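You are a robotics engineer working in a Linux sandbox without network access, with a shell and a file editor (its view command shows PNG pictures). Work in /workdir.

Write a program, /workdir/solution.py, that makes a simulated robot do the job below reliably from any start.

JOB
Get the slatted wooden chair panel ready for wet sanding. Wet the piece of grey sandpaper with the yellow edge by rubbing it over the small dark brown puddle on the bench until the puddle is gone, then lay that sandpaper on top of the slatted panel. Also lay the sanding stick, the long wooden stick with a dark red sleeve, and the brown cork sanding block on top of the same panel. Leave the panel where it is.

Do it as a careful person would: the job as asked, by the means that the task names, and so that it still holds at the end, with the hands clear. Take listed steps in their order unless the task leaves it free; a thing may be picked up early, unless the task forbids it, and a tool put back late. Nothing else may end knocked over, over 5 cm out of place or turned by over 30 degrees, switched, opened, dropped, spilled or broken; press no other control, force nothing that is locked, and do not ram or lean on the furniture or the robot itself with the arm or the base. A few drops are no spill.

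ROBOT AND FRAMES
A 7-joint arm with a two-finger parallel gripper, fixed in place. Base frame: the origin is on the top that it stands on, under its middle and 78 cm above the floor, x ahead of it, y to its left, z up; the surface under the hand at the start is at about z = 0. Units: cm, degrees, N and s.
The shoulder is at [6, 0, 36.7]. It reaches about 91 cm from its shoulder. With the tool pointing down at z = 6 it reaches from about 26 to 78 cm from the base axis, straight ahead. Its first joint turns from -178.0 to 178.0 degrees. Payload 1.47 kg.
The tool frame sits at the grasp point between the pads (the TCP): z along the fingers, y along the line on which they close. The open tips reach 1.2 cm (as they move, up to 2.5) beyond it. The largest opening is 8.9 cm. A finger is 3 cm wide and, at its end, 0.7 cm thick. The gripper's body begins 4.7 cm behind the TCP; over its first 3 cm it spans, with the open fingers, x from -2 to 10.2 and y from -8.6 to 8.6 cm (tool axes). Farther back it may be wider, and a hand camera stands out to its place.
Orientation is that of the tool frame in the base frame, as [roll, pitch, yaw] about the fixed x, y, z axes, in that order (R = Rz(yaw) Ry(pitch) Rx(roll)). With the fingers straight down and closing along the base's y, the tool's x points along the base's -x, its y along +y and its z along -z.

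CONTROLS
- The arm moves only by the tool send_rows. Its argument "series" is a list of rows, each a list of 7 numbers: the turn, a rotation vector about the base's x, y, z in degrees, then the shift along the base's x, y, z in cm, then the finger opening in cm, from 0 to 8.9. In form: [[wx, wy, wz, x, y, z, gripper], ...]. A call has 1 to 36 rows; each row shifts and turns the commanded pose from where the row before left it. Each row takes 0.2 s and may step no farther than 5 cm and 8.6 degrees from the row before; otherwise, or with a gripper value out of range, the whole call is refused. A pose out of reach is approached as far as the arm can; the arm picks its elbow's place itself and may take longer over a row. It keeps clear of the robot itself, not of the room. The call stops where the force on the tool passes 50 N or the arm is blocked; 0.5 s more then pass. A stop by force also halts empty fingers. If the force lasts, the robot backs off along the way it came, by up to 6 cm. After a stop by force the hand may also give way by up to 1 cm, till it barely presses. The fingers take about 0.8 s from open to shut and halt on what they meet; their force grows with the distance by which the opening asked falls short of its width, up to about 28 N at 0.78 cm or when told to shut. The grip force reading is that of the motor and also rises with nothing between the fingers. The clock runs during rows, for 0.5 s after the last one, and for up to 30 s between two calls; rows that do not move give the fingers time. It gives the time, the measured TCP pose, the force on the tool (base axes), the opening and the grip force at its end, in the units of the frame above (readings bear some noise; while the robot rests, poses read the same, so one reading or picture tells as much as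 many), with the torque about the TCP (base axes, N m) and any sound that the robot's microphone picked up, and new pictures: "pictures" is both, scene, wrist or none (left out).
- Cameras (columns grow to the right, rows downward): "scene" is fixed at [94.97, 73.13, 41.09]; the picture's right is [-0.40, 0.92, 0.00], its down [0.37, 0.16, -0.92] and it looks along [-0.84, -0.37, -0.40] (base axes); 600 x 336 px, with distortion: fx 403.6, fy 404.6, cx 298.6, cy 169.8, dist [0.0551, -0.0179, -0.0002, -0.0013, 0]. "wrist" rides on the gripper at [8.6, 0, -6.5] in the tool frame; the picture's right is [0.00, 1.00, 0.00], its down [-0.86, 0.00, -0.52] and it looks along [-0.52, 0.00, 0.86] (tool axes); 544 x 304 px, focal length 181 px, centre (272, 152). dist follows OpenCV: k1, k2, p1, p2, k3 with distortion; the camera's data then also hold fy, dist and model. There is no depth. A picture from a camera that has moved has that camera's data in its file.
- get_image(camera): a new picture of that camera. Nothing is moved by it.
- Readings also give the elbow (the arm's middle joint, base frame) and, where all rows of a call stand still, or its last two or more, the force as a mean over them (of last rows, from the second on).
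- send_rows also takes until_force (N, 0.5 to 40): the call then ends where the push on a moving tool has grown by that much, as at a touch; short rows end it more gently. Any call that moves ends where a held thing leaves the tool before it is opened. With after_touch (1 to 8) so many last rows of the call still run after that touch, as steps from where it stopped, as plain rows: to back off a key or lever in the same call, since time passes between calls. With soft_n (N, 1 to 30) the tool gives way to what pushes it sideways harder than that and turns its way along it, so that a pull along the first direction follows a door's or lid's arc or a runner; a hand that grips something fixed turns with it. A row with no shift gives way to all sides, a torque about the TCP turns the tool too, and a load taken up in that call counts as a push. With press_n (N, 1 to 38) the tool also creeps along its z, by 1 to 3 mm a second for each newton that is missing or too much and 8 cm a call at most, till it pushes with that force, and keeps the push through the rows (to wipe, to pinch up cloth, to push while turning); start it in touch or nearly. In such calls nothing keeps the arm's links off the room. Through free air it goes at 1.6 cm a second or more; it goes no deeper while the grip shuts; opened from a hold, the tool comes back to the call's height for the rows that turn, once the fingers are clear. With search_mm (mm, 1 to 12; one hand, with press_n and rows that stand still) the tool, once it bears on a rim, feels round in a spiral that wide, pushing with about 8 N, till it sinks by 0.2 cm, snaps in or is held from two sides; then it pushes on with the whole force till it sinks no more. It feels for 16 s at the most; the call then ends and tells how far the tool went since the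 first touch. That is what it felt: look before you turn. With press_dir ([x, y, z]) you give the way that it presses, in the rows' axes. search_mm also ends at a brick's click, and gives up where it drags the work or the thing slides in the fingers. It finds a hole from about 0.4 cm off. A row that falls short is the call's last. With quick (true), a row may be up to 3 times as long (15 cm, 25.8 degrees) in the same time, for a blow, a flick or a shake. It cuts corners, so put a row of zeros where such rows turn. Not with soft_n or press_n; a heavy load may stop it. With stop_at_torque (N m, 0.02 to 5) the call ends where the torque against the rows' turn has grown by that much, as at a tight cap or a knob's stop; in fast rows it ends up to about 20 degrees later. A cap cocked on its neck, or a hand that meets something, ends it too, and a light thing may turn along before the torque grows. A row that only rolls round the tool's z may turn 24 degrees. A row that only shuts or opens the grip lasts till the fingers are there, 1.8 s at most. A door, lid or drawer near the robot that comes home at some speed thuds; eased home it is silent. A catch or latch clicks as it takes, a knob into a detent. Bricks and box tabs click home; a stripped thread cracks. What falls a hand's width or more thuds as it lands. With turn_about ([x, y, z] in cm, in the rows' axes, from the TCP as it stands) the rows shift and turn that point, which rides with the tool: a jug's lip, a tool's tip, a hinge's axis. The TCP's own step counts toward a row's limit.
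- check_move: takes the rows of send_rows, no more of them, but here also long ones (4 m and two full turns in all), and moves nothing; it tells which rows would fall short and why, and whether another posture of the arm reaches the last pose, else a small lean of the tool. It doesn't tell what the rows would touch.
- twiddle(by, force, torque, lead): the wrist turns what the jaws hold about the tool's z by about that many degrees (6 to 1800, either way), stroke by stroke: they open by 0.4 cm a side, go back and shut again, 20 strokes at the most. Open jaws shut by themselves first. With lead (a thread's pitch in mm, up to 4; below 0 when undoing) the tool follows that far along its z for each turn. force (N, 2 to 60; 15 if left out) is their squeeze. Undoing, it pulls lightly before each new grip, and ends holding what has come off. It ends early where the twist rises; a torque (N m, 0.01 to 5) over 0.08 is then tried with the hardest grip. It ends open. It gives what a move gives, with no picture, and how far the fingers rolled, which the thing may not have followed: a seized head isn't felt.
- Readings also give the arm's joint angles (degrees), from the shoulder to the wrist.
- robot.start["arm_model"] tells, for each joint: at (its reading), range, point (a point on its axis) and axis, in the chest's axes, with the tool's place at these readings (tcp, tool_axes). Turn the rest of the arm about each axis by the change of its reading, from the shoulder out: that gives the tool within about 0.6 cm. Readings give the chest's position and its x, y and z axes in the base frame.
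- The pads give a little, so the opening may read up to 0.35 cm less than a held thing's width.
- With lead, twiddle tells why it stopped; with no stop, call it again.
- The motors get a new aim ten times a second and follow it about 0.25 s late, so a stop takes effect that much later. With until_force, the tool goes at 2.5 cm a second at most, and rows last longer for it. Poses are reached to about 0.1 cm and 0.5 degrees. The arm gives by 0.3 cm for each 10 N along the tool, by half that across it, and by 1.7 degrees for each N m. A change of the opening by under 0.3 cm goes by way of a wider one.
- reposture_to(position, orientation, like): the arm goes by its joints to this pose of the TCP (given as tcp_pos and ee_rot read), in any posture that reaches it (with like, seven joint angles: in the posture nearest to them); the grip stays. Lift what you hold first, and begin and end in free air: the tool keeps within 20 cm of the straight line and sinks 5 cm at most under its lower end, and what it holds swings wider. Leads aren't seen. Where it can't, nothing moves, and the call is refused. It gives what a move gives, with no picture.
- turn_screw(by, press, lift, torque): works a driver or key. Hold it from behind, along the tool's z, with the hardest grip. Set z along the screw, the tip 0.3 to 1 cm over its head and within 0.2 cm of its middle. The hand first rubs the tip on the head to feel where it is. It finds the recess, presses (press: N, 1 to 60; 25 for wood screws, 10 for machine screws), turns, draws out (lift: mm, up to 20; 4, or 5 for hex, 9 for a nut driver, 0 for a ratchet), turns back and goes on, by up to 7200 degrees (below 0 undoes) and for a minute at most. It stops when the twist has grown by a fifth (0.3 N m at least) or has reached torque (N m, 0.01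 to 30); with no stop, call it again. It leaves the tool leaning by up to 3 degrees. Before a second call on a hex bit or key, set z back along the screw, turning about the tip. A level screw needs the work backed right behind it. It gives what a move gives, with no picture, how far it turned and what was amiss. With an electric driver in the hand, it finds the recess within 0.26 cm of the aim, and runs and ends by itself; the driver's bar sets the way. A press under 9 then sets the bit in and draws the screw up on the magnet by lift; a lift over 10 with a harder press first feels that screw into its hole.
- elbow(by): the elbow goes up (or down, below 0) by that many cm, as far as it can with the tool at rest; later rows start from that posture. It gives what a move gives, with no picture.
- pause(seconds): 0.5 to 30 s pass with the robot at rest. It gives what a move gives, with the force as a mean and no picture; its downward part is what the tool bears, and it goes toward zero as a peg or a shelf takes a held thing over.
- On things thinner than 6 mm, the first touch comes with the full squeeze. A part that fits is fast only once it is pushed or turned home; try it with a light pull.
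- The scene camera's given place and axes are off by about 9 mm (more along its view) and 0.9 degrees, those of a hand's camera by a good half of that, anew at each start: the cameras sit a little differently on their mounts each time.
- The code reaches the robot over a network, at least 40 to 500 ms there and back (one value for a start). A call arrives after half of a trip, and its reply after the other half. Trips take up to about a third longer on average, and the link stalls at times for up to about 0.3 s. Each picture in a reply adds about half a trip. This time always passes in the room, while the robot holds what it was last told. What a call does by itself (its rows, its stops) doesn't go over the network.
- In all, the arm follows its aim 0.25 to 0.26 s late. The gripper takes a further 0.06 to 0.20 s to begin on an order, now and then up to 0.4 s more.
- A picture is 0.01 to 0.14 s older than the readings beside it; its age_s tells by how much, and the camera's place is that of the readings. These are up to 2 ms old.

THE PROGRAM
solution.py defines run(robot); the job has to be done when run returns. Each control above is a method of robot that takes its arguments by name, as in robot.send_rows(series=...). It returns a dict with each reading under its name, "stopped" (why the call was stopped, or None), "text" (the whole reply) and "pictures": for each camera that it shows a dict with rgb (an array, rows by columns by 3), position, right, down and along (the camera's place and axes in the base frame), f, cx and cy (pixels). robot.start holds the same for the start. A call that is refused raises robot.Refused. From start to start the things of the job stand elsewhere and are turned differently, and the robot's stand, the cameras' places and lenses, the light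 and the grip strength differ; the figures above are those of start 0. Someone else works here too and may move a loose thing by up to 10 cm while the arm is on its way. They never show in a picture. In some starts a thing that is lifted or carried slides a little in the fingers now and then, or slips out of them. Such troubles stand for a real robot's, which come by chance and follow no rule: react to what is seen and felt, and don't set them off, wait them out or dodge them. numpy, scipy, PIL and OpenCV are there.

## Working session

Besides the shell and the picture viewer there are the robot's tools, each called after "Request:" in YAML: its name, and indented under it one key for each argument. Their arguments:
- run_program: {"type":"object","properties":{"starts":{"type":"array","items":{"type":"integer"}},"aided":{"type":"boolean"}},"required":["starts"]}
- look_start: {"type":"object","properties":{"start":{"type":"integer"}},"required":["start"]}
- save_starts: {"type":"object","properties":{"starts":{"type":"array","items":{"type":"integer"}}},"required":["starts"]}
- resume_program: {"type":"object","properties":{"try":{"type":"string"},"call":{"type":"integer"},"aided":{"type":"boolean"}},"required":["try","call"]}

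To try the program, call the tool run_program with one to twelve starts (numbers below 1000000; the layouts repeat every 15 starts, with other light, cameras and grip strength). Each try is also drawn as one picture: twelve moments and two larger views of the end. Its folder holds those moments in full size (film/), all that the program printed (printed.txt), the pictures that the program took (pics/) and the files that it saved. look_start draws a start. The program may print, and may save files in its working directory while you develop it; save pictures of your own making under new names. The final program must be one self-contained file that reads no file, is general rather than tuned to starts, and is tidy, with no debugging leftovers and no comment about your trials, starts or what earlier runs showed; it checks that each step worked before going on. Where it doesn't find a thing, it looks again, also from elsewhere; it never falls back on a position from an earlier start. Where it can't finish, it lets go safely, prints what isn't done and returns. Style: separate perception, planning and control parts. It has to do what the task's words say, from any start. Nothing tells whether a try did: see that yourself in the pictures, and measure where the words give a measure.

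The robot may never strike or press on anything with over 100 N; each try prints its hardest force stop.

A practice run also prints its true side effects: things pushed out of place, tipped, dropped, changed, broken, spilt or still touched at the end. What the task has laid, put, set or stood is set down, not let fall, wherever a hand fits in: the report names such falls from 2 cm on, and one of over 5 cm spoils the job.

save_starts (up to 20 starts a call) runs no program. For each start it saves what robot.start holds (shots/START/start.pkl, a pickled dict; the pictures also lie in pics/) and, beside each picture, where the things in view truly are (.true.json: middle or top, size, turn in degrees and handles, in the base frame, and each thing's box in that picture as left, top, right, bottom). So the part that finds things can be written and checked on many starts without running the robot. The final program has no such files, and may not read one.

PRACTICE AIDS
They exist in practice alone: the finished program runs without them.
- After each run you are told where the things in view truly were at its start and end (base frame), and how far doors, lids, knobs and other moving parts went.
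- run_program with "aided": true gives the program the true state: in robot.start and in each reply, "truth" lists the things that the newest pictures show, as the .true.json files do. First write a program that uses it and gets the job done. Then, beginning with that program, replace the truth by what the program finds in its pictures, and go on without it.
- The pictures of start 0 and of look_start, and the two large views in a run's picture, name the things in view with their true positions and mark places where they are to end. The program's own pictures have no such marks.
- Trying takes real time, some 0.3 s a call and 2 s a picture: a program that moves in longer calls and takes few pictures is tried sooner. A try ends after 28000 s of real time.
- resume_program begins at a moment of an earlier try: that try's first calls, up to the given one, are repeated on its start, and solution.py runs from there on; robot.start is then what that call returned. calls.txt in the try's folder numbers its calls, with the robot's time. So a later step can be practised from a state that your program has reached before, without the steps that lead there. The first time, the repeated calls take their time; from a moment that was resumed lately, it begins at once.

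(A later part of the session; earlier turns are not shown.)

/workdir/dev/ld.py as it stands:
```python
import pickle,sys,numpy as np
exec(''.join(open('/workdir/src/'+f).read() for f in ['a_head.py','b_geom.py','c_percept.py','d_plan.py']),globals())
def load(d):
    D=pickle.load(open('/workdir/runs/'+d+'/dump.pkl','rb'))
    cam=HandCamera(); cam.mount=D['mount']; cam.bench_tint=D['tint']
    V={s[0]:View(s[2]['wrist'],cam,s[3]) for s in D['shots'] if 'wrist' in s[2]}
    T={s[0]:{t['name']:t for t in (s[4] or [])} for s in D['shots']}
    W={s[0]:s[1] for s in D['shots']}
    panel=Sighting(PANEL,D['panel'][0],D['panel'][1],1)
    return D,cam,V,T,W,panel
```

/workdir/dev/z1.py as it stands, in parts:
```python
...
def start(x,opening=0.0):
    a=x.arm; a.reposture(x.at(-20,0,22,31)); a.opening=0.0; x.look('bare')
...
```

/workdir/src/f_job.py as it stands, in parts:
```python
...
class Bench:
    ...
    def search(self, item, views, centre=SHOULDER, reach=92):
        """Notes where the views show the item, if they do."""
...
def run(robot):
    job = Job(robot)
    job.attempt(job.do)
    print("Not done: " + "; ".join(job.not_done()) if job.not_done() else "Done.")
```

Request:
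run_program:
  starts: [900,915,930,945,960,975,990,1005,1020,1035,1050,1065]
  aided: true

```text
start 900: the program ran to its end; ended at 103 s after 26 calls; force stops 0; side effects: sandpaper is still touched; picture: runs/034_start900/film.png
truly, at the start (base frame, cm): grey sandpaper middle [49.0, 63.6, 0.2], its own corners [[51.4, 70.0, 0.4], [44.2, 67.3, 0.2], [46.9, 57.9, 1.1], [54.2, 59.6, 0.0]], 100% lying open; slatted chair panel middle [10.0, 45.8, 1.4], turned 92.0 degrees; sanding stick middle [35.3, 51.8, 1.4], turned -82.0 degrees; sanding block middle [39.9, 16.6, 1.5], turned -8.0 degrees
truly, at the end (base frame, cm): grey sandpaper middle [39.4, 38.2, 22.3], its own corners [[42.9, 43.5, 23.6], [36.5, 40.7, 20.5], [35.8, 33.5, 21.7], [42.7, 35.5, 20.2]], 63% lying open; slatted chair panel middle [10.0, 45.8, 1.4], turned 92.0 degrees; sanding stick middle [35.3, 51.8, 1.4], turned -82.0 degrees; sanding block middle [39.9, 16.6, 1.5], turned -8.0 degrees; crumpled sandpaper scrap middle [66.6, 40.9, 0.4], its own corners [[67.4, 42.3, 0.1], [65.0, 41.5, 0.0], [65.7, 39.3, 0.0], [68.0, 40.5, 0.1]], 100% lying open; crumpled paper scrap middle [69.4, 45.5, 0.6], its own corners [[69.1, 48.9, 0.3], [65.9, 46.7, 0.4], [69.8, 42.0, 0.0], [73.3, 44.9, 0.1]], 100% lying open

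start 915: the program ran to its end; ended at 110 s after 28 calls; force stops 0; side effects: sandpaper is still touched; picture: runs/034_start915/film.png
truly, at the start (base frame, cm): grey sandpaper middle [49.0, 63.6, 0.2], its own corners [[51.4, 70.0, 0.4], [44.2, 67.3, 0.2], [46.9, 57.9, 1.1], [54.2, 59.6, 0.0]], 100% lying open; slatted chair panel middle [10.0, 45.8, 1.4], turned 92.0 degrees; sanding stick middle [35.3, 51.8, 1.4], turned -82.0 degrees; sanding block middle [39.9, 16.6, 1.5], turned -8.0 degrees; glossy amber crest board middle [-33.8, 59.6, 4.1], turned 109.0 degrees
truly, at the end (base frame, cm): grey sandpaper middle [39.9, 38.4, 22.1], its own corners [[43.2, 43.7, 24.0], [37.5, 40.8, 19.9], [36.3, 33.6, 21.7], [42.7, 36.4, 18.7]], 59% lying open; slatted chair panel middle [10.0, 45.8, 1.4], turned 92.0 degrees; sanding stick middle [35.3, 51.8, 1.4], turned -82.0 degrees; sanding block middle [39.9, 16.6, 1.5], turned -8.0 degrees; crumpled sandpaper scrap middle [66.6, 40.9, 0.4], its own corners [[67.4, 42.3, 0.1], [65.0, 41.5, 0.0], [65.7, 39.3, 0.0], [68.0, 40.5, 0.1]], 100% lying open; crumpled paper scrap middle [69.4, 45.5, 0.6], its own corners [[69.1, 48.9, 0.3], [65.9, 46.7, 0.4], [69.8, 42.0, 0.0], [73.3, 44.9, 0.1]], 100% lying open

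start 930: the program ran to its end; ended at 81 s after 25 calls; force stops 0; side effects: sandpaper is still touched; picture: runs/034_start930/film.png
truly, at the start (base frame, cm): grey sandpaper middle [49.0, 63.6, 0.2], its own corners [[51.4, 70.0, 0.4], [44.2, 67.3, 0.2], [46.9, 57.9, 1.1], [54.2, 59.6, 0.0]], 100% lying open; slatted chair panel middle [10.0, 45.8, 1.4], turned 92.0 degrees; sanding stick middle [35.3, 51.8, 1.4], turned -82.0 degrees; sanding block middle [39.9, 16.6, 1.5], turned -8.0 degrees; crumpled sandpaper scrap middle [66.6, 40.9, 0.4], its own corners [[67.4, 42.3, 0.1], [65.0, 41.5, 0.0], [65.7, 39.3, 0.0], [68.0, 40.5, 0.1]], 100% lying open; crumpled paper scrap middle [69.4, 45.5, 0.6], its own corners [[69.1, 48.9, 0.3], [65.9, 46.7, 0.4], [69.8, 42.0, 0.0], [73.3, 44.9, 0.1]], 100% lying open
truly, at the end (base frame, cm): grey sandpaper middle [39.8, 38.3, 22.4], its own corners [[42.3, 44.2, 24.4], [37.0, 40.4, 20.2], [36.3, 33.6, 21.8], [43.2, 35.3, 20.5]], 62% lying open; slatted chair panel middle [10.0, 45.8, 1.4], turned 92.0 degrees; sanding stick middle [35.3, 51.8, 1.4], turned -82.0 degrees; sanding block middle [39.9, 16.6, 1.5], turned -8.0 degrees; crumpled sandpaper scrap middle [66.6, 40.9, 0.4], its own corners [[67.4, 42.3, 0.1], [65.0, 41.5, 0.0], [65.7, 39.3, 0.0], [68.0, 40.5, 0.1]], 100% lying open; crumpled paper scrap middle [69.4, 45.5, 0.6], its own corners [[69.1, 48.9, 0.3], [65.9, 46.7, 0.4], [69.8, 42.0, 0.0], [73.3, 44.9, 0.1]], 100% lying open

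start 945: the program ran to its end; ended at 95 s after 25 calls; force stops 0; side effects: sandpaper is still touched; picture: runs/034_start945/film.png
truly, at the start (base frame, cm): grey sandpaper middle [49.0, 63.6, 0.2], its own corners [[51.4, 70.0, 0.4], [44.2, 67.4, 0.2], [46.9, 57.9, 1.1], [54.2, 59.6, 0.0]], 100% lying open; slatted chair panel middle [10.0, 45.8, 1.4], turned 92.0 degrees; sanding stick middle [35.3, 51.8, 1.4], turned -82.0 degrees; sanding block middle [39.9, 16.6, 1.5], turned -8.0 degrees
truly, at the end (base frame, cm): grey sandpaper middle [39.8, 38.3, 22.2], its own corners [[42.9, 43.8, 24.2], [37.9, 40.5, 19.5], [36.3, 33.6, 21.5], [43.1, 36.0, 19.6]], 55% lying open; slatted chair panel middle [10.0, 45.8, 1.4], turned 92.0 degrees; sanding stick middle [35.3, 51.8, 1.4], turned -82.0 degrees; sanding block middle [39.9, 16.6, 1.5], turned -8.0 degrees; crumpled sandpaper scrap middle [66.5, 41.0, 0.4], its own corners [[67.4, 42.4, 0.1], [65.0, 41.5, 0.0], [65.7, 39.4, 0.0], [68.0, 40.5, 0.1]], 100% lying open; crumpled paper scrap middle [69.3, 45.6, 0.6], its own corners [[69.1, 48.9, 0.3], [65.8, 46.8, 0.4], [69.8, 42.0, 0.0], [73.3, 45.0, 0.1]], 100% lying open

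start 960: the program ran to its end; ended at 120 s after 30 calls; force stops 0; side effects: sandpaper is still touched; picture: runs/034_start960/film.png
truly, at the start (base frame, cm): grey sandpaper middle [49.0, 63.6, 0.2], its own corners [[51.4, 70.0, 0.4], [44.2, 67.3, 0.2], [46.9, 57.9, 1.1], [54.2, 59.6, 0.0]], 100% lying open; slatted chair panel middle [10.0, 45.8, 1.4], turned 92.0 degrees; sanding stick middle [35.3, 51.8, 1.4], turned -82.0 degrees; sanding block middle [39.9, 16.6, 1.5], turned -8.0 degrees
truly, at the end (base frame, cm): grey sandpaper middle [39.6, 38.4, 22.3], its own corners [[42.7, 44.0, 24.1], [37.1, 40.8, 20.0], [36.0, 33.8, 21.6], [42.8, 35.9, 19.5]], 59% lying open; slatted chair panel middle [10.0, 45.8, 1.4], turned 92.0 degrees; sanding stick middle [35.3, 51.8, 1.4], turned -82.0 degrees; sanding block middle [39.9, 16.6, 1.5], turned -8.0 degrees; crumpled sandpaper scrap middle [66.6, 40.9, 0.4], its own corners [[67.4, 42.3, 0.1], [65.0, 41.5, 0.0], [65.7, 39.3, 0.0], [68.0, 40.5, 0.1]], 100% lying open; crumpled paper scrap middle [69.4, 45.5, 0.6], its own corners [[69.1, 48.9, 0.3], [65.9, 46.7, 0.4], [69.8, 42.0, 0.0], [73.3, 44.9, 0.1]], 100% lying open

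start 975: the program ran to its end; ended at 87 s after 25 calls; force stops 0; side effects: sandpaper is still touched; picture: runs/034_start975/film.png
truly, at the start (base frame, cm): grey sandpaper middle [49.0, 63.6, 0.2], its own corners [[51.4, 70.0, 0.4], [44.2, 67.3, 0.2], [46.9, 57.9, 1.1], [54.2, 59.6, 0.0]], 100% lying open; slatted chair panel middle [10.0, 45.8, 1.4], turned 92.0 degrees; sanding stick middle [35.3, 51.8, 1.4], turned -82.0 degrees; sanding block middle [39.9, 16.6, 1.5], turned -8.0 degrees; glossy amber crest board middle [-33.8, 59.6, 4.1], turned 109.0 degrees
truly, at the end (base frame, cm): grey sandpaper middle [39.7, 38.1, 22.2], its own corners [[42.8, 43.7, 24.1], [37.2, 40.5, 19.9], [36.2, 33.4, 21.7], [42.9, 35.6, 19.6]], 59% lying open; slatted chair panel middle [10.0, 45.8, 1.4], turned 92.0 degrees; sanding stick middle [35.3, 51.8, 1.4], turned -82.0 degrees; sanding block middle [39.9, 16.6, 1.5], turned -8.0 degrees; crumpled sandpaper scrap middle [66.6, 40.9, 0.4], its own corners [[67.4, 42.3, 0.1], [65.0, 41.5, 0.0], [65.7, 39.3, 0.0], [68.0, 40.5, 0.1]], 100% lying open; crumpled paper scrap middle [69.4, 45.5, 0.6], its own corners [[69.1, 48.9, 0.3], [65.9, 46.7, 0.4], [69.8, 42.0, 0.0], [73.3, 44.9, 0.1]], 100% lying open

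start 990: the program ran to its end; ended at 119 s after 28 calls; force stops 0; side effects: sandpaper is still touched; picture: runs/034_start990/film.png
truly, at the start (base frame, cm): grey sandpaper middle [49.0, 63.6, 0.2], its own corners [[51.4, 70.0, 0.4], [44.2, 67.3, 0.2], [46.9, 57.9, 1.1], [54.2, 59.6, 0.0]], 100% lying open; slatted chair panel middle [10.0, 45.8, 1.4], turned 92.0 degrees; sanding stick middle [35.3, 51.8, 1.4], turned -82.0 degrees; sanding block middle [39.9, 16.6, 1.5], turned -8.0 degrees
truly, at the end (base frame, cm): grey sandpaper middle [39.8, 38.5, 22.6], its own corners [[42.7, 44.2, 23.6], [36.8, 40.5, 20.5], [36.1, 34.1, 22.0], [43.3, 35.5, 20.9]], 65% lying open; slatted chair panel middle [10.0, 45.8, 1.4], turned 92.0 degrees; sanding stick middle [35.3, 51.8, 1.4], turned -82.0 degrees; sanding block middle [39.9, 16.6, 1.5], turned -8.0 degrees; crumpled sandpaper scrap middle [66.6, 40.9, 0.4], its own corners [[67.4, 42.3, 0.1], [65.0, 41.5, 0.0], [65.7, 39.3, 0.0], [68.0, 40.5, 0.1]], 100% lying open; crumpled paper scrap middle [69.4, 45.5, 0.6], its own corners [[69.1, 48.9, 0.3], [65.9, 46.7, 0.4], [69.8, 42.0, 0.0], [73.3, 44.9, 0.1]], 100% lying open

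start 1005: the program ran to its end; ended at 133 s after 30 calls; force stops 0; side effects: sandpaper is still touched; picture: runs/034_start1005/film.png
truly, at the start (base frame, cm): grey sandpaper middle [49.0, 63.6, 0.2], its own corners [[51.4, 70.0, 0.4], [44.2, 67.3, 0.2], [46.9, 57.9, 1.1], [54.2, 59.6, 0.0]], 100% lying open; slatted chair panel middle [10.0, 45.8, 1.4], turned 92.0 degrees; sanding stick middle [35.3, 51.8, 1.4], turned -82.0 degrees; sanding block middle [39.9, 16.6, 1.5], turned -8.0 degrees; crumpled sandpaper scrap middle [66.6, 40.9, 0.4], its own corners [[67.4, 42.3, 0.1], [65.0, 41.5, 0.0], [65.7, 39.3, 0.0], [68.0, 40.5, 0.1]], 100% lying open; crumpled paper scrap middle [69.4, 45.5, 0.6], its own corners [[69.1, 48.9, 0.3], [65.9, 46.7, 0.4], [69.8, 42.0, 0.0], [73.3, 44.9, 0.1]], 100% lying open
truly, at the end (base frame, cm): grey sandpaper middle [39.7, 38.1, 22.4], its own corners [[42.4, 43.9, 24.2], [36.6, 40.3, 20.6], [36.3, 33.4, 21.9], [43.2, 34.9, 20.6]], 65% lying open; slatted chair panel middle [10.0, 45.8, 1.4], turned 92.0 degrees; sanding stick middle [35.3, 51.8, 1.4], turned -82.0 degrees; sanding block middle [39.9, 16.6, 1.5], turned -8.0 degrees; crumpled sandpaper scrap middle [66.6, 40.9, 0.4], its own corners [[67.4, 42.3, 0.1], [65.0, 41.5, 0.0], [65.7, 39.3, 0.0], [68.0, 40.5, 0.1]], 100% lying open; crumpled paper scrap middle [69.4, 45.5, 0.6], its own corners [[69.1, 48.9, 0.3], [65.9, 46.7, 0.4], [69.8, 42.0, 0.0], [73.3, 44.9, 0.1]], 100% lying open

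start 1020: the program ran to its end; ended at 113 s after 28 calls; force stops 0; side effects: sandpaper is still touched; picture: runs/034_start1020/film.png
truly, at the start (base frame, cm): grey sandpaper middle [49.0, 63.6, 0.2], its own corners [[51.4, 70.0, 0.4], [44.2, 67.3, 0.2], [46.9, 57.9, 1.1], [54.2, 59.6, 0.0]], 100% lying open; slatted chair panel middle [10.0, 45.8, 1.4], turned 92.0 degrees; sanding stick middle [35.3, 51.8, 1.4], turned -82.0 degrees; sanding block middle [39.9, 16.6, 1.5], turned -8.0 degrees
truly, at the end (base frame, cm): grey sandpaper middle [39.9, 38.5, 22.3], its own corners [[42.6, 44.2, 24.3], [37.5, 40.6, 20.0], [36.3, 33.9, 21.8], [43.0, 36.0, 19.6]], 56% lying open; slatted chair panel middle [10.0, 45.8, 1.4], turned 92.0 degrees; sanding stick middle [35.3, 51.8, 1.4], turned -82.0 degrees; sanding block middle [39.9, 16.6, 1.5], turned -8.0 degrees; crumpled sandpaper scrap middle [66.6, 40.9, 0.4], its own corners [[67.4, 42.3, 0.1], [65.0, 41.5, 0.0], [65.7, 39.3, 0.0], [68.0, 40.5, 0.1]], 100% lying open; crumpled paper scrap middle [69.4, 45.5, 0.6], its own corners [[69.1, 48.9, 0.3], [65.9, 46.7, 0.4], [69.8, 42.0, 0.0], [73.3, 44.9, 0.1]], 100% lying open

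start 1035: the program ran to its end; ended at 86 s after 26 calls; force stops 0; side effects: sandpaper is still touched; picture: runs/034_start1035/film.png
truly, at the start (base frame, cm): grey sandpaper middle [49.0, 63.6, 0.2], its own corners [[51.4, 70.0, 0.4], [44.2, 67.4, 0.2], [46.9, 57.9, 1.1], [54.2, 59.6, 0.0]], 100% lying open; slatted chair panel middle [10.0, 45.8, 1.4], turned 92.0 degrees; sanding stick middle [35.3, 51.8, 1.4], turned -82.0 degrees; sanding block middle [39.9, 16.6, 1.5], turned -8.0 degrees
truly, at the end (base frame, cm): grey sandpaper middle [39.6, 38.4, 22.2], its own corners [[43.1, 43.6, 24.0], [37.6, 40.5, 19.6], [35.8, 33.8, 21.6], [42.2, 36.4, 19.0]], 48% lying open; slatted chair panel middle [10.0, 45.8, 1.4], turned 92.0 degrees; sanding stick middle [35.3, 51.8, 1.4], turned -82.0 degrees; sanding block middle [39.9, 16.6, 1.5], turned -8.0 degrees; crumpled sandpaper scrap middle [66.5, 41.0, 0.4], its own corners [[67.4, 42.4, 0.1], [65.0, 41.5, 0.0], [65.7, 39.4, 0.0], [68.0, 40.5, 0.1]], 100% lying open; crumpled paper scrap middle [69.3, 45.6, 0.6], its own corners [[69.1, 48.9, 0.3], [65.8, 46.8, 0.4], [69.8, 42.0, 0.0], [73.3, 45.0, 0.1]], 100% lying open

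start 1050: the program ran to its end; ended at 86 s after 26 calls; force stops 0; side effects: sandpaper is still touched; picture: runs/034_start1050/film.png
truly, at the start (base frame, cm): grey sandpaper middle [49.0, 63.6, 0.2], its own corners [[51.4, 70.0, 0.4], [44.2, 67.3, 0.2], [46.9, 57.9, 1.1], [54.2, 59.6, 0.0]], 100% lying open; slatted chair panel middle [10.0, 45.8, 1.4], turned 92.0 degrees; sanding stick middle [35.3, 51.8, 1.4], turned -82.0 degrees; sanding block middle [39.9, 16.6, 1.5], turned -8.0 degrees; crumpled sandpaper scrap middle [66.6, 40.9, 0.4], its own corners [[67.4, 42.3, 0.1], [65.0, 41.5, 0.0], [65.7, 39.3, 0.0], [68.0, 40.5, 0.1]], 100% lying open; crumpled paper scrap middle [69.4, 45.5, 0.6], its own corners [[69.1, 48.9, 0.3], [65.9, 46.7, 0.4], [69.8, 42.0, 0.0], [73.3, 44.9, 0.1]], 100% lying open
truly, at the end (base frame, cm): grey sandpaper middle [39.4, 38.1, 22.2], its own corners [[42.3, 43.7, 24.2], [37.3, 40.2, 19.6], [35.6, 33.5, 21.5], [42.4, 36.0, 19.3]], 54% lying open; slatted chair panel middle [10.0, 45.8, 1.4], turned 92.0 degrees; sanding stick middle [35.3, 51.8, 1.4], turned -82.0 degrees; sanding block middle [39.9, 16.6, 1.5], turned -8.0 degrees; crumpled sandpaper scrap middle [66.6, 40.9, 0.4], its own corners [[67.4, 42.3, 0.1], [65.0, 41.5, 0.0], [65.7, 39.3, 0.0], [68.0, 40.5, 0.1]], 100% lying open; crumpled paper scrap middle [69.4, 45.5, 0.6], its own corners [[69.1, 48.9, 0.3], [65.9, 46.7, 0.4], [69.8, 42.0, 0.0], [73.3, 44.9, 0.1]], 100% lying open

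start 1065: the program ran to its end; ended at 126 s after 30 calls; force stops 0; side effects: sandpaper is still touched; picture: runs/034_start1065/film.png
truly, at the start (base frame, cm): grey sandpaper middle [49.0, 63.6, 0.2], its own corners [[51.4, 70.0, 0.4], [44.2, 67.3, 0.2], [46.9, 57.9, 1.1], [54.2, 59.6, 0.0]], 100% lying open; slatted chair panel middle [10.0, 45.8, 1.4], turned 92.0 degrees; sanding stick middle [35.3, 51.8, 1.4], turned -82.0 degrees; sanding block middle [39.9, 16.6, 1.5], turned -8.0 degrees; crumpled sandpaper scrap middle [66.6, 40.9, 0.4], its own corners [[67.4, 42.3, 0.1], [65.0, 41.5, 0.0], [65.7, 39.3, 0.0], [68.0, 40.5, 0.1]], 100% lying open
truly, at the end (base frame, cm): grey sandpaper middle [39.6, 38.3, 22.4], its own corners [[42.2, 44.1, 24.3], [36.9, 40.3, 20.2], [36.1, 33.7, 21.8], [43.0, 35.5, 20.2]], 61% lying open; slatted chair panel middle [10.0, 45.8, 1.4], turned 92.0 degrees; sanding stick middle [35.3, 51.8, 1.4], turned -82.0 degrees; sanding block middle [39.9, 16.6, 1.5], turned -8.0 degrees; crumpled sandpaper scrap middle [66.6, 40.9, 0.4], its own corners [[67.4, 42.3, 0.1], [65.0, 41.5, 0.0], [65.7, 39.3, 0.0], [68.0, 40.5, 0.1]], 100% lying open; crumpled paper scrap middle [69.4, 45.5, 0.6], its own corners [[69.1, 48.9, 0.3], [65.9, 46.7, 0.4], [69.8, 42.0, 0.0], [73.3, 44.9, 0.1]], 100% lying open
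```

```bash
cd /workdir && cat > dev/zf.py <<'E'
import subprocess,sys,glob,json,re,os,numpy as np,cv2
rows=[];ims=[]
for b in sys.argv[1:]:
    out=subprocess.run('N=8 python3 dev/yb.py '+b,shell=True,capture_output=True,text=True,cwd='/workdir').stdout.strip().split('\n')
    ims.append(cv2.imread('/workdir/tmp/a.png'))
    ds=sorted(glob.glob('/workdir/runs/%s_*'%b),key=lambda d:int(re.findall(r'start(\d+)',d)[0]))
    for d,l in zip(ds,out):
        P=json.load(open(d+'/par.json')); m=re.search(r'A(\d+) (\d+)/(\d+)/(\d+)',l); y=[int(v) for v in m.groups()]
        rows.append((P,y)); print(d.split('start')[-1],*P.values(),'|',*y)
cv2.imwrite('/workdir/tmp/a.png',np.vstack(ims))
for k in rows[0][0]:
    lv=sorted({r[0][k] for r in rows})
    if len(lv)>1: print(k,'  '.join('%s: %s'%(v,np.mean([r[1] for r in rows if r[0][k]==v],0).round(1)) for v in lv))
E
python3 dev/zf.py 033 034
```

```text
720 loose -1.2 3 0.06 0.5 1.6 5 | 2 4 2 1
735 tight -1.2 15 0.12 0.5 1.6 7.5 | 7 10 4 1
750 loose 0 15 0.06 0.3 1.6 7.5 | 16 25 11 2
765 tight -1.2 3 0.06 0.5 1.0 7.5 | 8 13 6 2
780 tight 0 15 0.12 0.5 1.6 5 | 3 5 3 2
795 tight 0 3 0.06 0.3 1.6 7.5 | 11 21 11 5
810 loose 0 3 0.12 0.5 1.0 7.5 | 4 6 3 0
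825 loose -1.2 3 0.12 0.3 1.6 5 | 2 3 1 0
840 loose -1.2 15 0.12 0.3 1.0 7.5 | 5 8 3 0
855 tight -1.2 15 0.06 0.3 1.0 5 | 9 19 12 7
870 loose 0 15 0.06 0.5 1.0 5 | 0 1 0 0
885 tight 0 3 0.12 0.3 1.0 5 | 8 14 7 3
900 tight 0 15 0.12 0.3 1.0 7.5 | 7 14 9 5
915 loose 0 3 0.06 0.3 1.0 5 | 1 2 1 0
930 tight -1.2 3 0.12 0.5 1.0 5 | 5 10 6 4
945 loose 0 15 0.12 0.3 1.6 5 | 5 10 5 2
960 loose -1.2 3 0.06 0.3 1.0 7.5 | 6 8 3 1
975 loose -1.2 15 0.12 0.5 1.0 5 | 7 11 6 2
990 tight -1.2 15 0.06 0.3 1.6 5 | 14 24 10 3
1005 tight 0 15 0.06 0.5 1.0 7.5 | 12 21 10 3
1020 tight 0 3 0.06 0.5 1.6 5 | 0 0 0 0
1035 loose 0 3 0.12 0.5 1.6 7.5 | 6 9 4 1
1050 tight -1.2 3 0.12 0.3 1.6 7.5 | 7 12 7 4
1065 loose -1.2 15 0.06 0.5 1.6 7.5 | 7 14 8 4
rub loose: [5.1 8.4 3.9 1.1]  tight: [ 7.6 13.6  7.1  3.2]
u -1.2: [ 6.6 11.3  5.7  2.4]  0: [ 6.1 10.7  5.3  1.9]
soak 3: [5.  8.5 4.2 1.8]  15: [ 7.7 13.5  6.8  2.6]
step 0.06: [ 7.2 12.7  6.2  2.3]  0.12: [5.5 9.3 4.8 2. ]
z 0.3: [ 7.6 13.3  6.7  2.7]  0.5: [5.1 8.7 4.3 1.7]
op 1.0: [ 6.  10.6  5.5  2.2]  1.6: [ 6.7 11.4  5.5  2.1]
v0 5: [4.7 8.6 4.4 2. ]  7.5: [ 8.  13.4  6.6  2.3]
```

View /workdir/tmp/a.png

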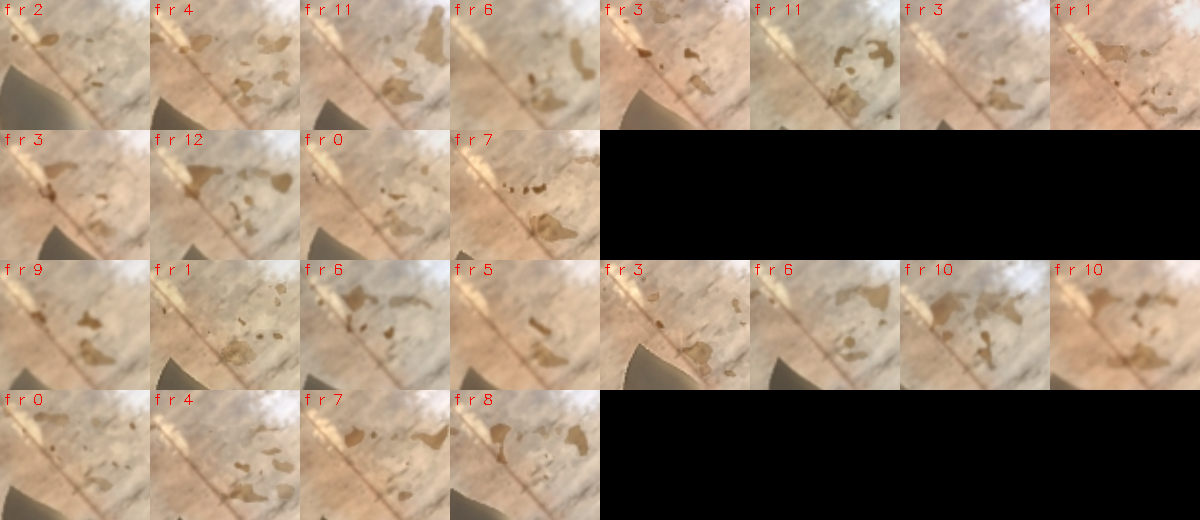

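```bash
cd /workdir; cat build.sh; wc -l src/*.py; cat src/a_head.py src/b_geom.py
```

```text
#!/bin/bash
cd /workdir
cat src/a_head.py src/b_geom.py src/c_percept.py src/d_plan.py src/e_control.py src/f_job.py > solution.py
for f in "$@"; do cat $f >> solution.py; done
python3 -c "import ast;ast.parse(open('/workdir/solution.py').read())"
   13 src/a_head.py
   93 src/b_geom.py
  319 src/c_percept.py
  132 src/d_plan.py
  104 src/e_control.py
  373 src/f_job.py
 1034 total
"""Wet the sandpaper in the puddle, then lay it, the sanding stick and the cork block on the slatted panel.

Parts: geometry, perception (wrist pictures -> things), planning (things -> poses), control (poses -> rows),
and the job itself.  Lengths are in cm, angles in degrees, forces in N, all in the base frame.
"""
from dataclasses import dataclass, field, replace
from itertools import product

import cv2
import numpy as np
from scipy import ndimage, optimize
from scipy.spatial.transform import Rotation

# ---------------------------------------------------------------------------------------------------- geometry

SHOULDER = np.array([6.0, 0.0, 36.7])
UP = np.array([0.0, 0.0, 1.0])
WIDE_OPEN = 8.9
CAMERA_IN_TOOL = np.array([8.6, 0.0, -6.5])
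CAMERA_PITCH = 31.0


def wrap(angle, period=360.0):
    return (angle + period / 2) % period - period / 2


def heading(angle):
    return np.array([np.cos(np.radians(angle)), np.sin(np.radians(angle)), 0.0])


def angle_of(vector):
    return float(np.degrees(np.arctan2(vector[1], vector[0])))


def bearing(point):
    """Direction of a point as seen from the arm's first joint."""
    return angle_of(np.asarray(point)[:2] - SHOULDER[:2])


def radius(point):
    return float(np.linalg.norm(np.asarray(point)[:2] - SHOULDER[:2]))


def at_height(point, z):
    return np.array([point[0], point[1], z], float)


def polar(direction, distance, z=0.0):
    return at_height(SHOULDER + heading(direction) * distance, z)


def gap(a, b):
    """Horizontal distance."""
    return float(np.linalg.norm(np.asarray(a)[:2] - np.asarray(b)[:2]))


def lean_rotation(lean):
    return Rotation.from_rotvec([lean[1], -lean[0], 0.0], degrees=True).as_matrix()


@dataclass(frozen=True)
class Pose:
    """The tool points down with its x (the camera's side) toward yaw; then its tips swing out by the vector lean."""
    pos: np.ndarray
    yaw: float
    lean: np.ndarray = field(default_factory=lambda: np.zeros(3))

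    @property
    def axes(self):
        x = heading(self.yaw)
        return lean_rotation(self.lean) @ np.column_stack([x, np.cross(-UP, x), -UP])

    @property
    def twist(self):
        """Yaw counted from the arm's own direction, which is about the last joint's angle."""
        return wrap(self.yaw - bearing(self.pos))

    def moved(self, shift):
        return replace(self, pos=self.pos + shift)

    def level(self, z):
        return replace(self, pos=at_height(self.pos, z))

    @staticmethod
    def from_reading(reply):
        axes = Rotation.from_euler("xyz", reply["ee_rot"], degrees=True).as_matrix()
        lean = heading(angle_of(axes[:, 2])) * np.degrees(np.arccos(np.clip(-axes[2, 2], -1, 1)))
        return Pose(np.array(reply["tcp_pos"], float), angle_of(lean_rotation(lean).T @ axes[:, 0]), lean)


def tip_depth(opening):
    """How far the fingertips reach beyond the TCP; they swing on links of 5.5 cm."""
    return np.sqrt(5.5 ** 2 - (opening / 2 - 0.9) ** 2) - 3.0


def tip_offset(pose, opening):
    """From the TCP to the middle of the fingertips' lowest edge."""
    x, _, z = pose.axes.T
    return z * tip_depth(opening) - x * 1.5 * np.clip(x[2] / 0.05, -1, 1)


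def tips_at(point, yaw, lean, opening):
    pose = Pose(np.asarray(point, float), yaw, lean)
    return pose.moved(-tip_offset(pose, opening))
```

```bash
cd /workdir; cat src/c_percept.py
```

```text
# -------------------------------------------------------------------------------------------------- perception

PANEL_TOP = 2.7


def ramp(value, low, high):
    """0 at low, 1 at high, level beyond."""
    return np.clip((value - low) / (high - low), 0.0, 1.0)


def grid(centre, reach, cell, z):
    """A square of points on a level plane; rows run along y, columns along x."""
    ticks = np.arange(-round(reach / cell), round(reach / cell) + 1) * cell
    x, y = np.meshgrid(centre[0] + ticks, centre[1] + ticks)
    return np.dstack([x, y, np.full_like(x, z)])


class HandCamera:
    """What stays the same through a run: the error of the mount (turn, shift) and the bench's tint in its pictures."""

    def __init__(self):
        self.mount = np.zeros(6)
        self.bench_tint = np.array([0.22, -0.02])


class View:
    """One wrist picture, as brightness and two tints: warmth (red over blue) and magenta (both over green)."""

    def __init__(self, picture, camera, opening, with_sheet=False):
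        self.picture, self.camera, self.opening, self.with_sheet = picture, camera, opening, with_sheet
        rgb = np.log(cv2.GaussianBlur(picture["rgb"].astype(np.float32), (0, 0), 0.7) + 4)
        self.red, self.light, blue = cv2.split(rgb)
        self.tint = np.dstack([self.red - blue, self.red + blue - 2 * self.light])

    def frame(self, mount=None):
        mount = self.camera.mount if mount is None else mount
        axes = np.column_stack([self.picture[k] for k in ("right", "down", "along")])
        return self.picture["position"] + axes @ mount[3:], axes @ Rotation.from_rotvec(mount[:3], True).as_matrix()

    def pixels(self, points):
        origin, axes = self.frame()
        local = (points - origin) @ axes
        flat = local[..., :2] / np.maximum(local[..., 2:], 1e-3) * self.picture["f"]
        return np.clip(flat + [self.picture["cx"], self.picture["cy"]], -1e4, 1e4).astype(np.float32)

    def ground(self, pixels, z, mount=None):
        """Where the rays through these pixels meet the height z."""
        origin, axes = self.frame(mount)
        flat = (pixels - [self.picture["cx"], self.picture["cy"]]) / self.picture["f"]
        rays = np.concatenate([flat, np.ones_like(flat[..., :1])], -1) @ axes.T
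        return origin + rays * ((z - origin[2]) / np.minimum(rays[..., 2], -1e-3))[..., None]

    def clear(self):
        """1 where the picture shows the room, 0 where it shows the gripper or the sheet in it."""
        mask = np.ones(self.light.shape, np.float32)
        pitch = np.radians(CAMERA_PITCH)
        tool = np.array([[0, 1, 0], [-np.cos(pitch), 0, -np.sin(pitch)], [-np.sin(pitch), 0, np.cos(pitch)]])
        half, tip = self.opening / 2, tip_depth(self.opening)
        finger = [(x, half + y, tip - z) for x in (-1.7, 1.7) for y, z in ((-0.2, -0.2), (1.0, -0.2), (1.8, 6), (-0.2, 6))]
        knuckle = [(x, y, z) for x in (-1.7, 1.8) for y, z in ((half - 0.3, tip - 4.5), (half + 1.8, tip - 4.5),
                                                               (half / 2 + 4.5, -6), (0, -6))]
        sheet = [(x, y, tip + z) for x, y, z in ((7.5, 1.5, 0), (2, 5.2, 0), (-5, 5.2, 0), (7.5, 0, 0), (-5, 0, -2))]
        for part in (finger, knuckle, sheet) if self.with_sheet else (finger, knuckle):
            for side in (1, -1):
                local = (np.array(part) * [1, side, 1] - CAMERA_IN_TOOL) @ tool.T - self.camera.mount[3:]
                corners = local[:, :2] / local[:, 2:] * self.picture["f"] + [self.picture["cx"], self.picture["cy"]]
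                cv2.fillConvexPoly(mask, cv2.convexHull(corners.astype(np.int32)), 0)
        mask[-14:] = 0
        return mask

    def sample(self, image, points):
        pixels = self.pixels(points)
        return cv2.remap(image.astype(np.float32), pixels[..., 0], pixels[..., 1], cv2.INTER_LINEAR)

    def weight(self, points):
        """How well the view shows these points: 0 if hidden, more from close by."""
        distance = np.linalg.norm(points - self.frame()[0], axis=-1)
        return (self.sample(self.clear(), points) > 0.99) * (30.0 / distance) ** 4

    def cue(self, name):
        """For each pixel, from 0 to 1, how well it fits a material."""
        warmth, magenta = cv2.split(self.tint - self.camera.bench_tint.astype(np.float32))
        return CUES[name](warmth, magenta, self.light - np.percentile(self.light, 70))


class Change:
    """Where the wet sheet has turned up between two views from the same pose, which share their shine and shadows."""

    def __init__(self, earlier, later, panel):
        rows, columns = np.indices(later.red.shape)
        ground = later.ground(np.dstack([columns, rows]), 0.0)

        def before(image):
            return earlier.sample(image, ground)

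        darker = before(earlier.red) - later.red
        darker -= np.median(darker)
        yellower = before(earlier.tint[..., 1]) - later.tint[..., 1]
        grounds = [before(earlier.cue("varnish")) > 0.5, before(earlier.cue("dark")) > 0.5, panel.distance(ground) > 0]
        signs = [later.cue("grey"), ramp(darker, -0.25, -0.45), ramp(darker, 0.08, 0.2)]
        self.sheet = np.maximum(np.select(grounds, signs) * (1 - later.cue("sleeve")) * (1 - later.cue("olive")),
                                ramp(yellower, 0.12, 0.2) * (before(earlier.tint[..., 1]) < 0.05) * grounds[2] * ~grounds[0])
        self.sample, self.weight = later.sample, later.weight

    def cue(self, _):
        return self.sheet


CUES = {
    "varnish": lambda warmth, magenta, light: ramp(warmth, 0.25, 0.42) * ramp(magenta, 0.2, 0.1) * ramp(light, -1.2, -0.9),
    "cork": lambda warmth, magenta, light: ramp(abs(warmth - magenta - 0.385), 0.255, 0.135) * ramp(light, -1.2, -0.9),
    "sleeve": lambda warmth, magenta, light: ramp(magenta, 0.15, 0.35) * ramp(warmth, -0.2, -0.05),
    "olive": lambda warmth, magenta, light: ramp(magenta, -0.02, -0.10) * ramp(warmth, 0.35, 0.2),
    "blue": lambda warmth, magenta, light: ramp(warmth, -0.14, -0.26) * ramp(light, -0.8, -0.5),
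    "yellow": lambda warmth, magenta, light: ramp(magenta, -0.05, -0.14) * ramp(light, -0.3, -0.05),
    "grey": lambda warmth, magenta, light: ramp(warmth - magenta, 0.45, 0.3) * ramp(light, -1.2, -0.9),
    "dark": lambda warmth, magenta, light: ramp(light, -0.7, -0.9) * ramp(warmth, 0.6, 0.4) * ramp(magenta, 0.3, 0.15),
    "puddle": lambda warmth, magenta, light: ramp(warmth, 0.7, 1.1) * ramp(light, -0.4, -0.7),
}


@dataclass(frozen=True)
class Shape:
    """A thing seen from above: patches (cue, weight, u from, u to, v from, v to) in its own axes, at a height."""
    length: float
    width: float
    thickness: float
    height: float
    patches: tuple
    period: float
    least_score: float

    @property
    def reach(self):
        return max(np.hypot(max(-u0, u1), max(-v0, v1)) for _, _, u0, u1, v0, v1 in self.patches)

    def kernels(self, yaw, cell):
        points = grid((0, 0), self.reach + cell, cell, 0)
        u, v = points @ heading(yaw), points @ heading(yaw + 90)
        kernels = {}
        for cue, weight, u0, u1, v0, v1 in self.patches:
            cover = ramp(np.minimum(u - u0, u1 - u), -cell / 2, cell / 2) * ramp(np.minimum(v - v0, v1 - v), -cell / 2, cell / 2)
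            kernels[cue] = kernels.get(cue, 0) + (weight * cover / cover.sum()).astype(np.float32)
        return kernels


@dataclass(frozen=True)
class Sighting:
    """A shape found with its middle at pos (z: what it rests on) and its u axis toward yaw."""
    shape: Shape
    pos: np.ndarray
    yaw: float
    score: float

    @property
    def top(self):
        return self.pos[2] + self.shape.thickness

    def point(self, u, v=0.0):
        return self.pos + heading(self.yaw) * u + heading(self.yaw + 90) * v

    def local(self, points):
        return (points - self.pos) @ heading(self.yaw), (points - self.pos) @ heading(self.yaw + 90)

    def covers(self, points, half_length, half_width):
        u, v = self.local(points)
        return (np.abs(u) < half_length) & (np.abs(v) < half_width)

    def distance(self, points):
        """How far the points lie outside its outline."""
        u, v = self.local(points)
        return np.hypot(np.maximum(np.abs(u) - self.shape.length / 2, 0), np.maximum(np.abs(v) - self.shape.width / 2, 0))

    def outline(self):
        """Points along its two long sides."""
        shares = np.linspace(-0.5, 0.5, int(self.shape.length / 2) + 2)
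        return np.array([self.point(u * self.shape.length, v * self.shape.width) for u in shares for v in (-0.5, 0.5)])


def framed(cue, weight, u0, u1, v0, v1, rim, seam=0.0):
    """A patch of a material and, beyond a seam that counts for nothing, a rim all round where there is none."""
    return ((cue, weight, u0, u1, v0, v1),
            (cue, -weight * 0.3, u0, u1, v1 + seam, v1 + seam + rim), (cue, -weight * 0.3, u0, u1, v0 - seam - rim, v0 - seam),
            (cue, -weight * 0.2, u1 + seam, u1 + seam + rim, v0, v1), (cue, -weight * 0.2, u0 - seam - rim, u0 - seam, v0, v1))


PANEL = Shape(62.2, 34.5, PANEL_TOP, PANEL_TOP, tuple(
    [("varnish", 0.15, u - 4.2, u + 4.2, -10, 10) for u in (-19, -6.35, 6.35, 19)]
    + [("varnish", -0.14, u - 1.9, u + 1.9, -9.5, 9.5) for u in (-25.4, -12.7, 0, 12.7, 25.4)]
    + [("varnish", 0.2, -29, 29, v - 3.4, v + 3.4) for v in (-13.8, 13.8)]
    + [("varnish", -0.15, -29, 29, v - 1.5, v + 1.5) for v in (-18.7, 18.7)]), 180, 0.5)
DRY_SHEET = Shape(10.4, 7.6, 0.5, 0.3, framed("blue", 0.6, -5.1, 3.5, -3.7, 3.7, 1.5)
                  + framed("yellow", 0.4, 3.6, 5.1, -3.6, 3.6, 1.5), 360, 0.4)
CREASED_SHEET = Shape(10.0, 5.0, 3.0, 1.2, framed("blue", 0.7, -4.5, 2.0, -1.7, 1.7, 1.5, 1.5)
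                      + framed("yellow", 0.3, 2.8, 4.8, -1.5, 1.5, 1.5, 1.0), 360, 0.45)
WET_SHEET = Shape(8.0, 5.0, 3.0, 1.2, framed("sheet", 1.0, -3.2, 3.2, -1.7, 1.7, 2.0, 1.5), 180, 0.3)
STICK = Shape(36.6, 2.8, 2.7, 1.5, framed("sleeve", 0.7, 2.0, 17.0, -1.35, 1.35, 2.5, 0.3)
              + framed("olive", 0.3, -18.3, 0.5, -1.2, 1.2, 1.5), 360, 0.4)
BLOCK = Shape(11.0, 6.2, 3.0, 1.8, framed("cork", 1.0, -5.6, 5.6, -3.2, 3.2, 1.5, 0.4), 180, 0.5)
PUDDLE = Shape(5.0, 5.0, 0.0, 0.1, framed("puddle", 1.0, -1.7, 1.7, -1.7, 1.7, 3.0), 1, 0.3)


def top_view(views, cue, points):
    """A cue on a plane, merged over views, with the weight that each point has."""
    weights = [view.weight(points) for view in views]
    total = np.sum(weights, axis=0)
    merged = np.sum([w * view.sample(view.cue(cue), points) for w, view in zip(weights, views)], axis=0)
    return merged / np.maximum(total, 1e-9), total


def best_match(views, shape, centre, reach, cell, yaws, where):
    points = grid(centre, reach + shape.reach + cell, cell, centre[2] + shape.height)
    maps = {}
    for cue in {patch[0] for patch in shape.patches}:
        values, weight = top_view(views, cue, points)
        maps[cue] = np.where(weight > 0, values, 0.3).astype(np.float32)
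    allowed = (np.linalg.norm(points[..., :2] - centre[:2], axis=-1) <= reach) & (where(points) if where else True)
    best = None
    for yaw in yaws:
        score = sum(cv2.filter2D(maps[cue], -1, kernel) for cue, kernel in shape.kernels(yaw, cell).items()) * allowed
        peak = np.unravel_index(score.argmax(), score.shape)
        if best is None or score[peak] > best.score:
            best = Sighting(shape, at_height(points[peak], centre[2]), float(yaw), float(score[peak]))
    return best


def find(views, shape, centre, reach, where=None):
    """The best fit of a shape that rests at centre's height, with its middle within reach and at points where(points)."""
    turn = min(12.0, 70.0 / shape.reach)
    rough = best_match(views, shape, centre, reach, 0.5, np.arange(0, shape.period, turn), where)
    if rough.score < shape.least_score / 2:
        return None
    yaws = rough.yaw + np.linspace(-turn, turn, 13) if shape.period > 1 else [0.0]
    fine = best_match(views, shape, rough.pos, 1.5, 0.15, yaws, where)
    return fine if fine.score >= shape.least_score else None


def find_loose(views, shape, centre, reach, panel, others=()):
    """The best fit of a shape, whether on the bench or on the panel, with its middle well off the others."""
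    def resting_at(z):
        return lambda points: np.all([(panel.distance(points) == 0) == (z > 0)]
                                     + [other.distance(points) > 2.5 for other in others], axis=0)

    fits = [find(views, shape, at_height(centre, z), reach, resting_at(z)) for z in (0.0, PANEL_TOP)]
    return max(filter(None, fits), key=lambda seen: seen.score, default=None)


def bench_tint(views):
    """The commonest tint among the bright, greyish spots within the arm's reach."""
    points = grid(SHOULDER, 80, 1.0, 0)
    within = np.linalg.norm(points[..., :2] - SHOULDER[:2], axis=-1) < 80
    tints = np.vstack([view.sample(view.tint, points)[
        within & (view.weight(points) > 0) & (view.sample(view.light, points) > np.median(view.light))] for view in views])
    guess = np.array([0.24, -0.02])
    for window in (0.2, 0.12, 0.1, 0.1):
        guess = np.median(tints[np.linalg.norm(tints - guess, axis=1) < window], axis=0)
    return guess


def relief(view, points):
    """The fine pattern of a surface as seen from straight above."""
    light = view.sample(view.light, points)
    return cv2.GaussianBlur(light, (0, 0), 1.0) - cv2.GaussianBlur(light, (0, 0), 4.0)


def tie_points(first, second, panel):
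    """Pixels of two views that show the same spot of the bench or the panel, with that spot's height."""
    cell, half, slack = 0.25, 14, 10
    ties = []
    for z in (0.0, PANEL_TOP):
        points = grid(panel.pos, 70, cell, z)
        usable = (first.weight(points) > 0.02) & (second.weight(points) > 0.02)
        usable &= panel.covers(points, 34, 21) if z else ~panel.covers(points, 32, 19)
        usable = ndimage.minimum_filter(usable, 2 * half + 5, mode="constant")
        a, b = relief(first, points), relief(second, points)
        for row, col in np.argwhere(usable[2 * half:-2 * half:half, 2 * half:-2 * half:half]) * half + 2 * half:
            wide = half + slack
            fit = cv2.matchTemplate(b[row - wide:row + wide + 1, col - wide:col + wide + 1],
                                    a[row - half:row + half + 1, col - half:col + half + 1], cv2.TM_CCOEFF_NORMED)
            top = np.argwhere(fit > fit.max() - 0.1)
            if fit.max() > 0.7 and np.ptp(top, axis=0).max() <= 4 and 0 < top.min() and top.max() < 2 * slack:
                down, right = np.average(top, axis=0, weights=fit[tuple(top.T)] - fit.max() + 0.1) - slack
                spot = points[row, col]
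                ties.append([*first.pixels(spot), *second.pixels(spot + [right * cell, down * cell, 0]), z])
    return np.array(ties).reshape(-1, 5)


def fit_mount(views, panel):
    """The turn and shift of the hand camera on its mount that make the views agree best."""
    pairs = [(a, b, tie_points(a, b, panel)) for k, a in enumerate(views) for b in views[:k]]

    def misfit(mount):
        apart = [(a.ground(t[:, :2], t[:, 4], mount) - b.ground(t[:, 2:4], t[:, 4], mount))[:, :2].ravel()
                 for a, b, t in pairs]
        return np.concatenate(apart + [mount * 0.3])

    return optimize.least_squares(misfit, np.zeros(6), loss="soft_l1", f_scale=0.1).x


def liquid_depth(before, after, site):
    """How much browner than bare bench each spot round site is.  before shows the bench with the untouched puddle."""
    points = grid(site, 9.0, 0.15, 0.0)
    bare = before.sample(before.tint[..., 0], points)
    puddle = ndimage.binary_dilation(before.sample(before.cue("puddle"), points) > 0.3, iterations=3)
    bare = cv2.inpaint(np.clip(bare * 100 + 100, 0, 255).astype(np.uint8), puddle.astype(np.uint8), 8, cv2.INPAINT_TELEA)
    shown = (after.weight(points) > 0) & (np.linalg.norm(points - at_height(site, 0), axis=-1) < 9)
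    browner = after.sample(after.tint[..., 0], points) - bare / 100.0
    browner = cv2.GaussianBlur(browner - np.median(browner[shown]), (0, 0), 1.0)
    return points, np.maximum(browner - 0.2, 0) * shown


def liquid_left(before, after, site):
    """The share of the puddle that is still there, and the spot where most of it lies."""
    points, depth = liquid_depth(before, after, site)
    gathered = ndimage.gaussian_filter(depth, 10)
    share = depth.sum() / liquid_depth(before, before, site)[1].sum()
    return float(share), points[np.unravel_index(gathered.argmax(), gathered.shape)]
```

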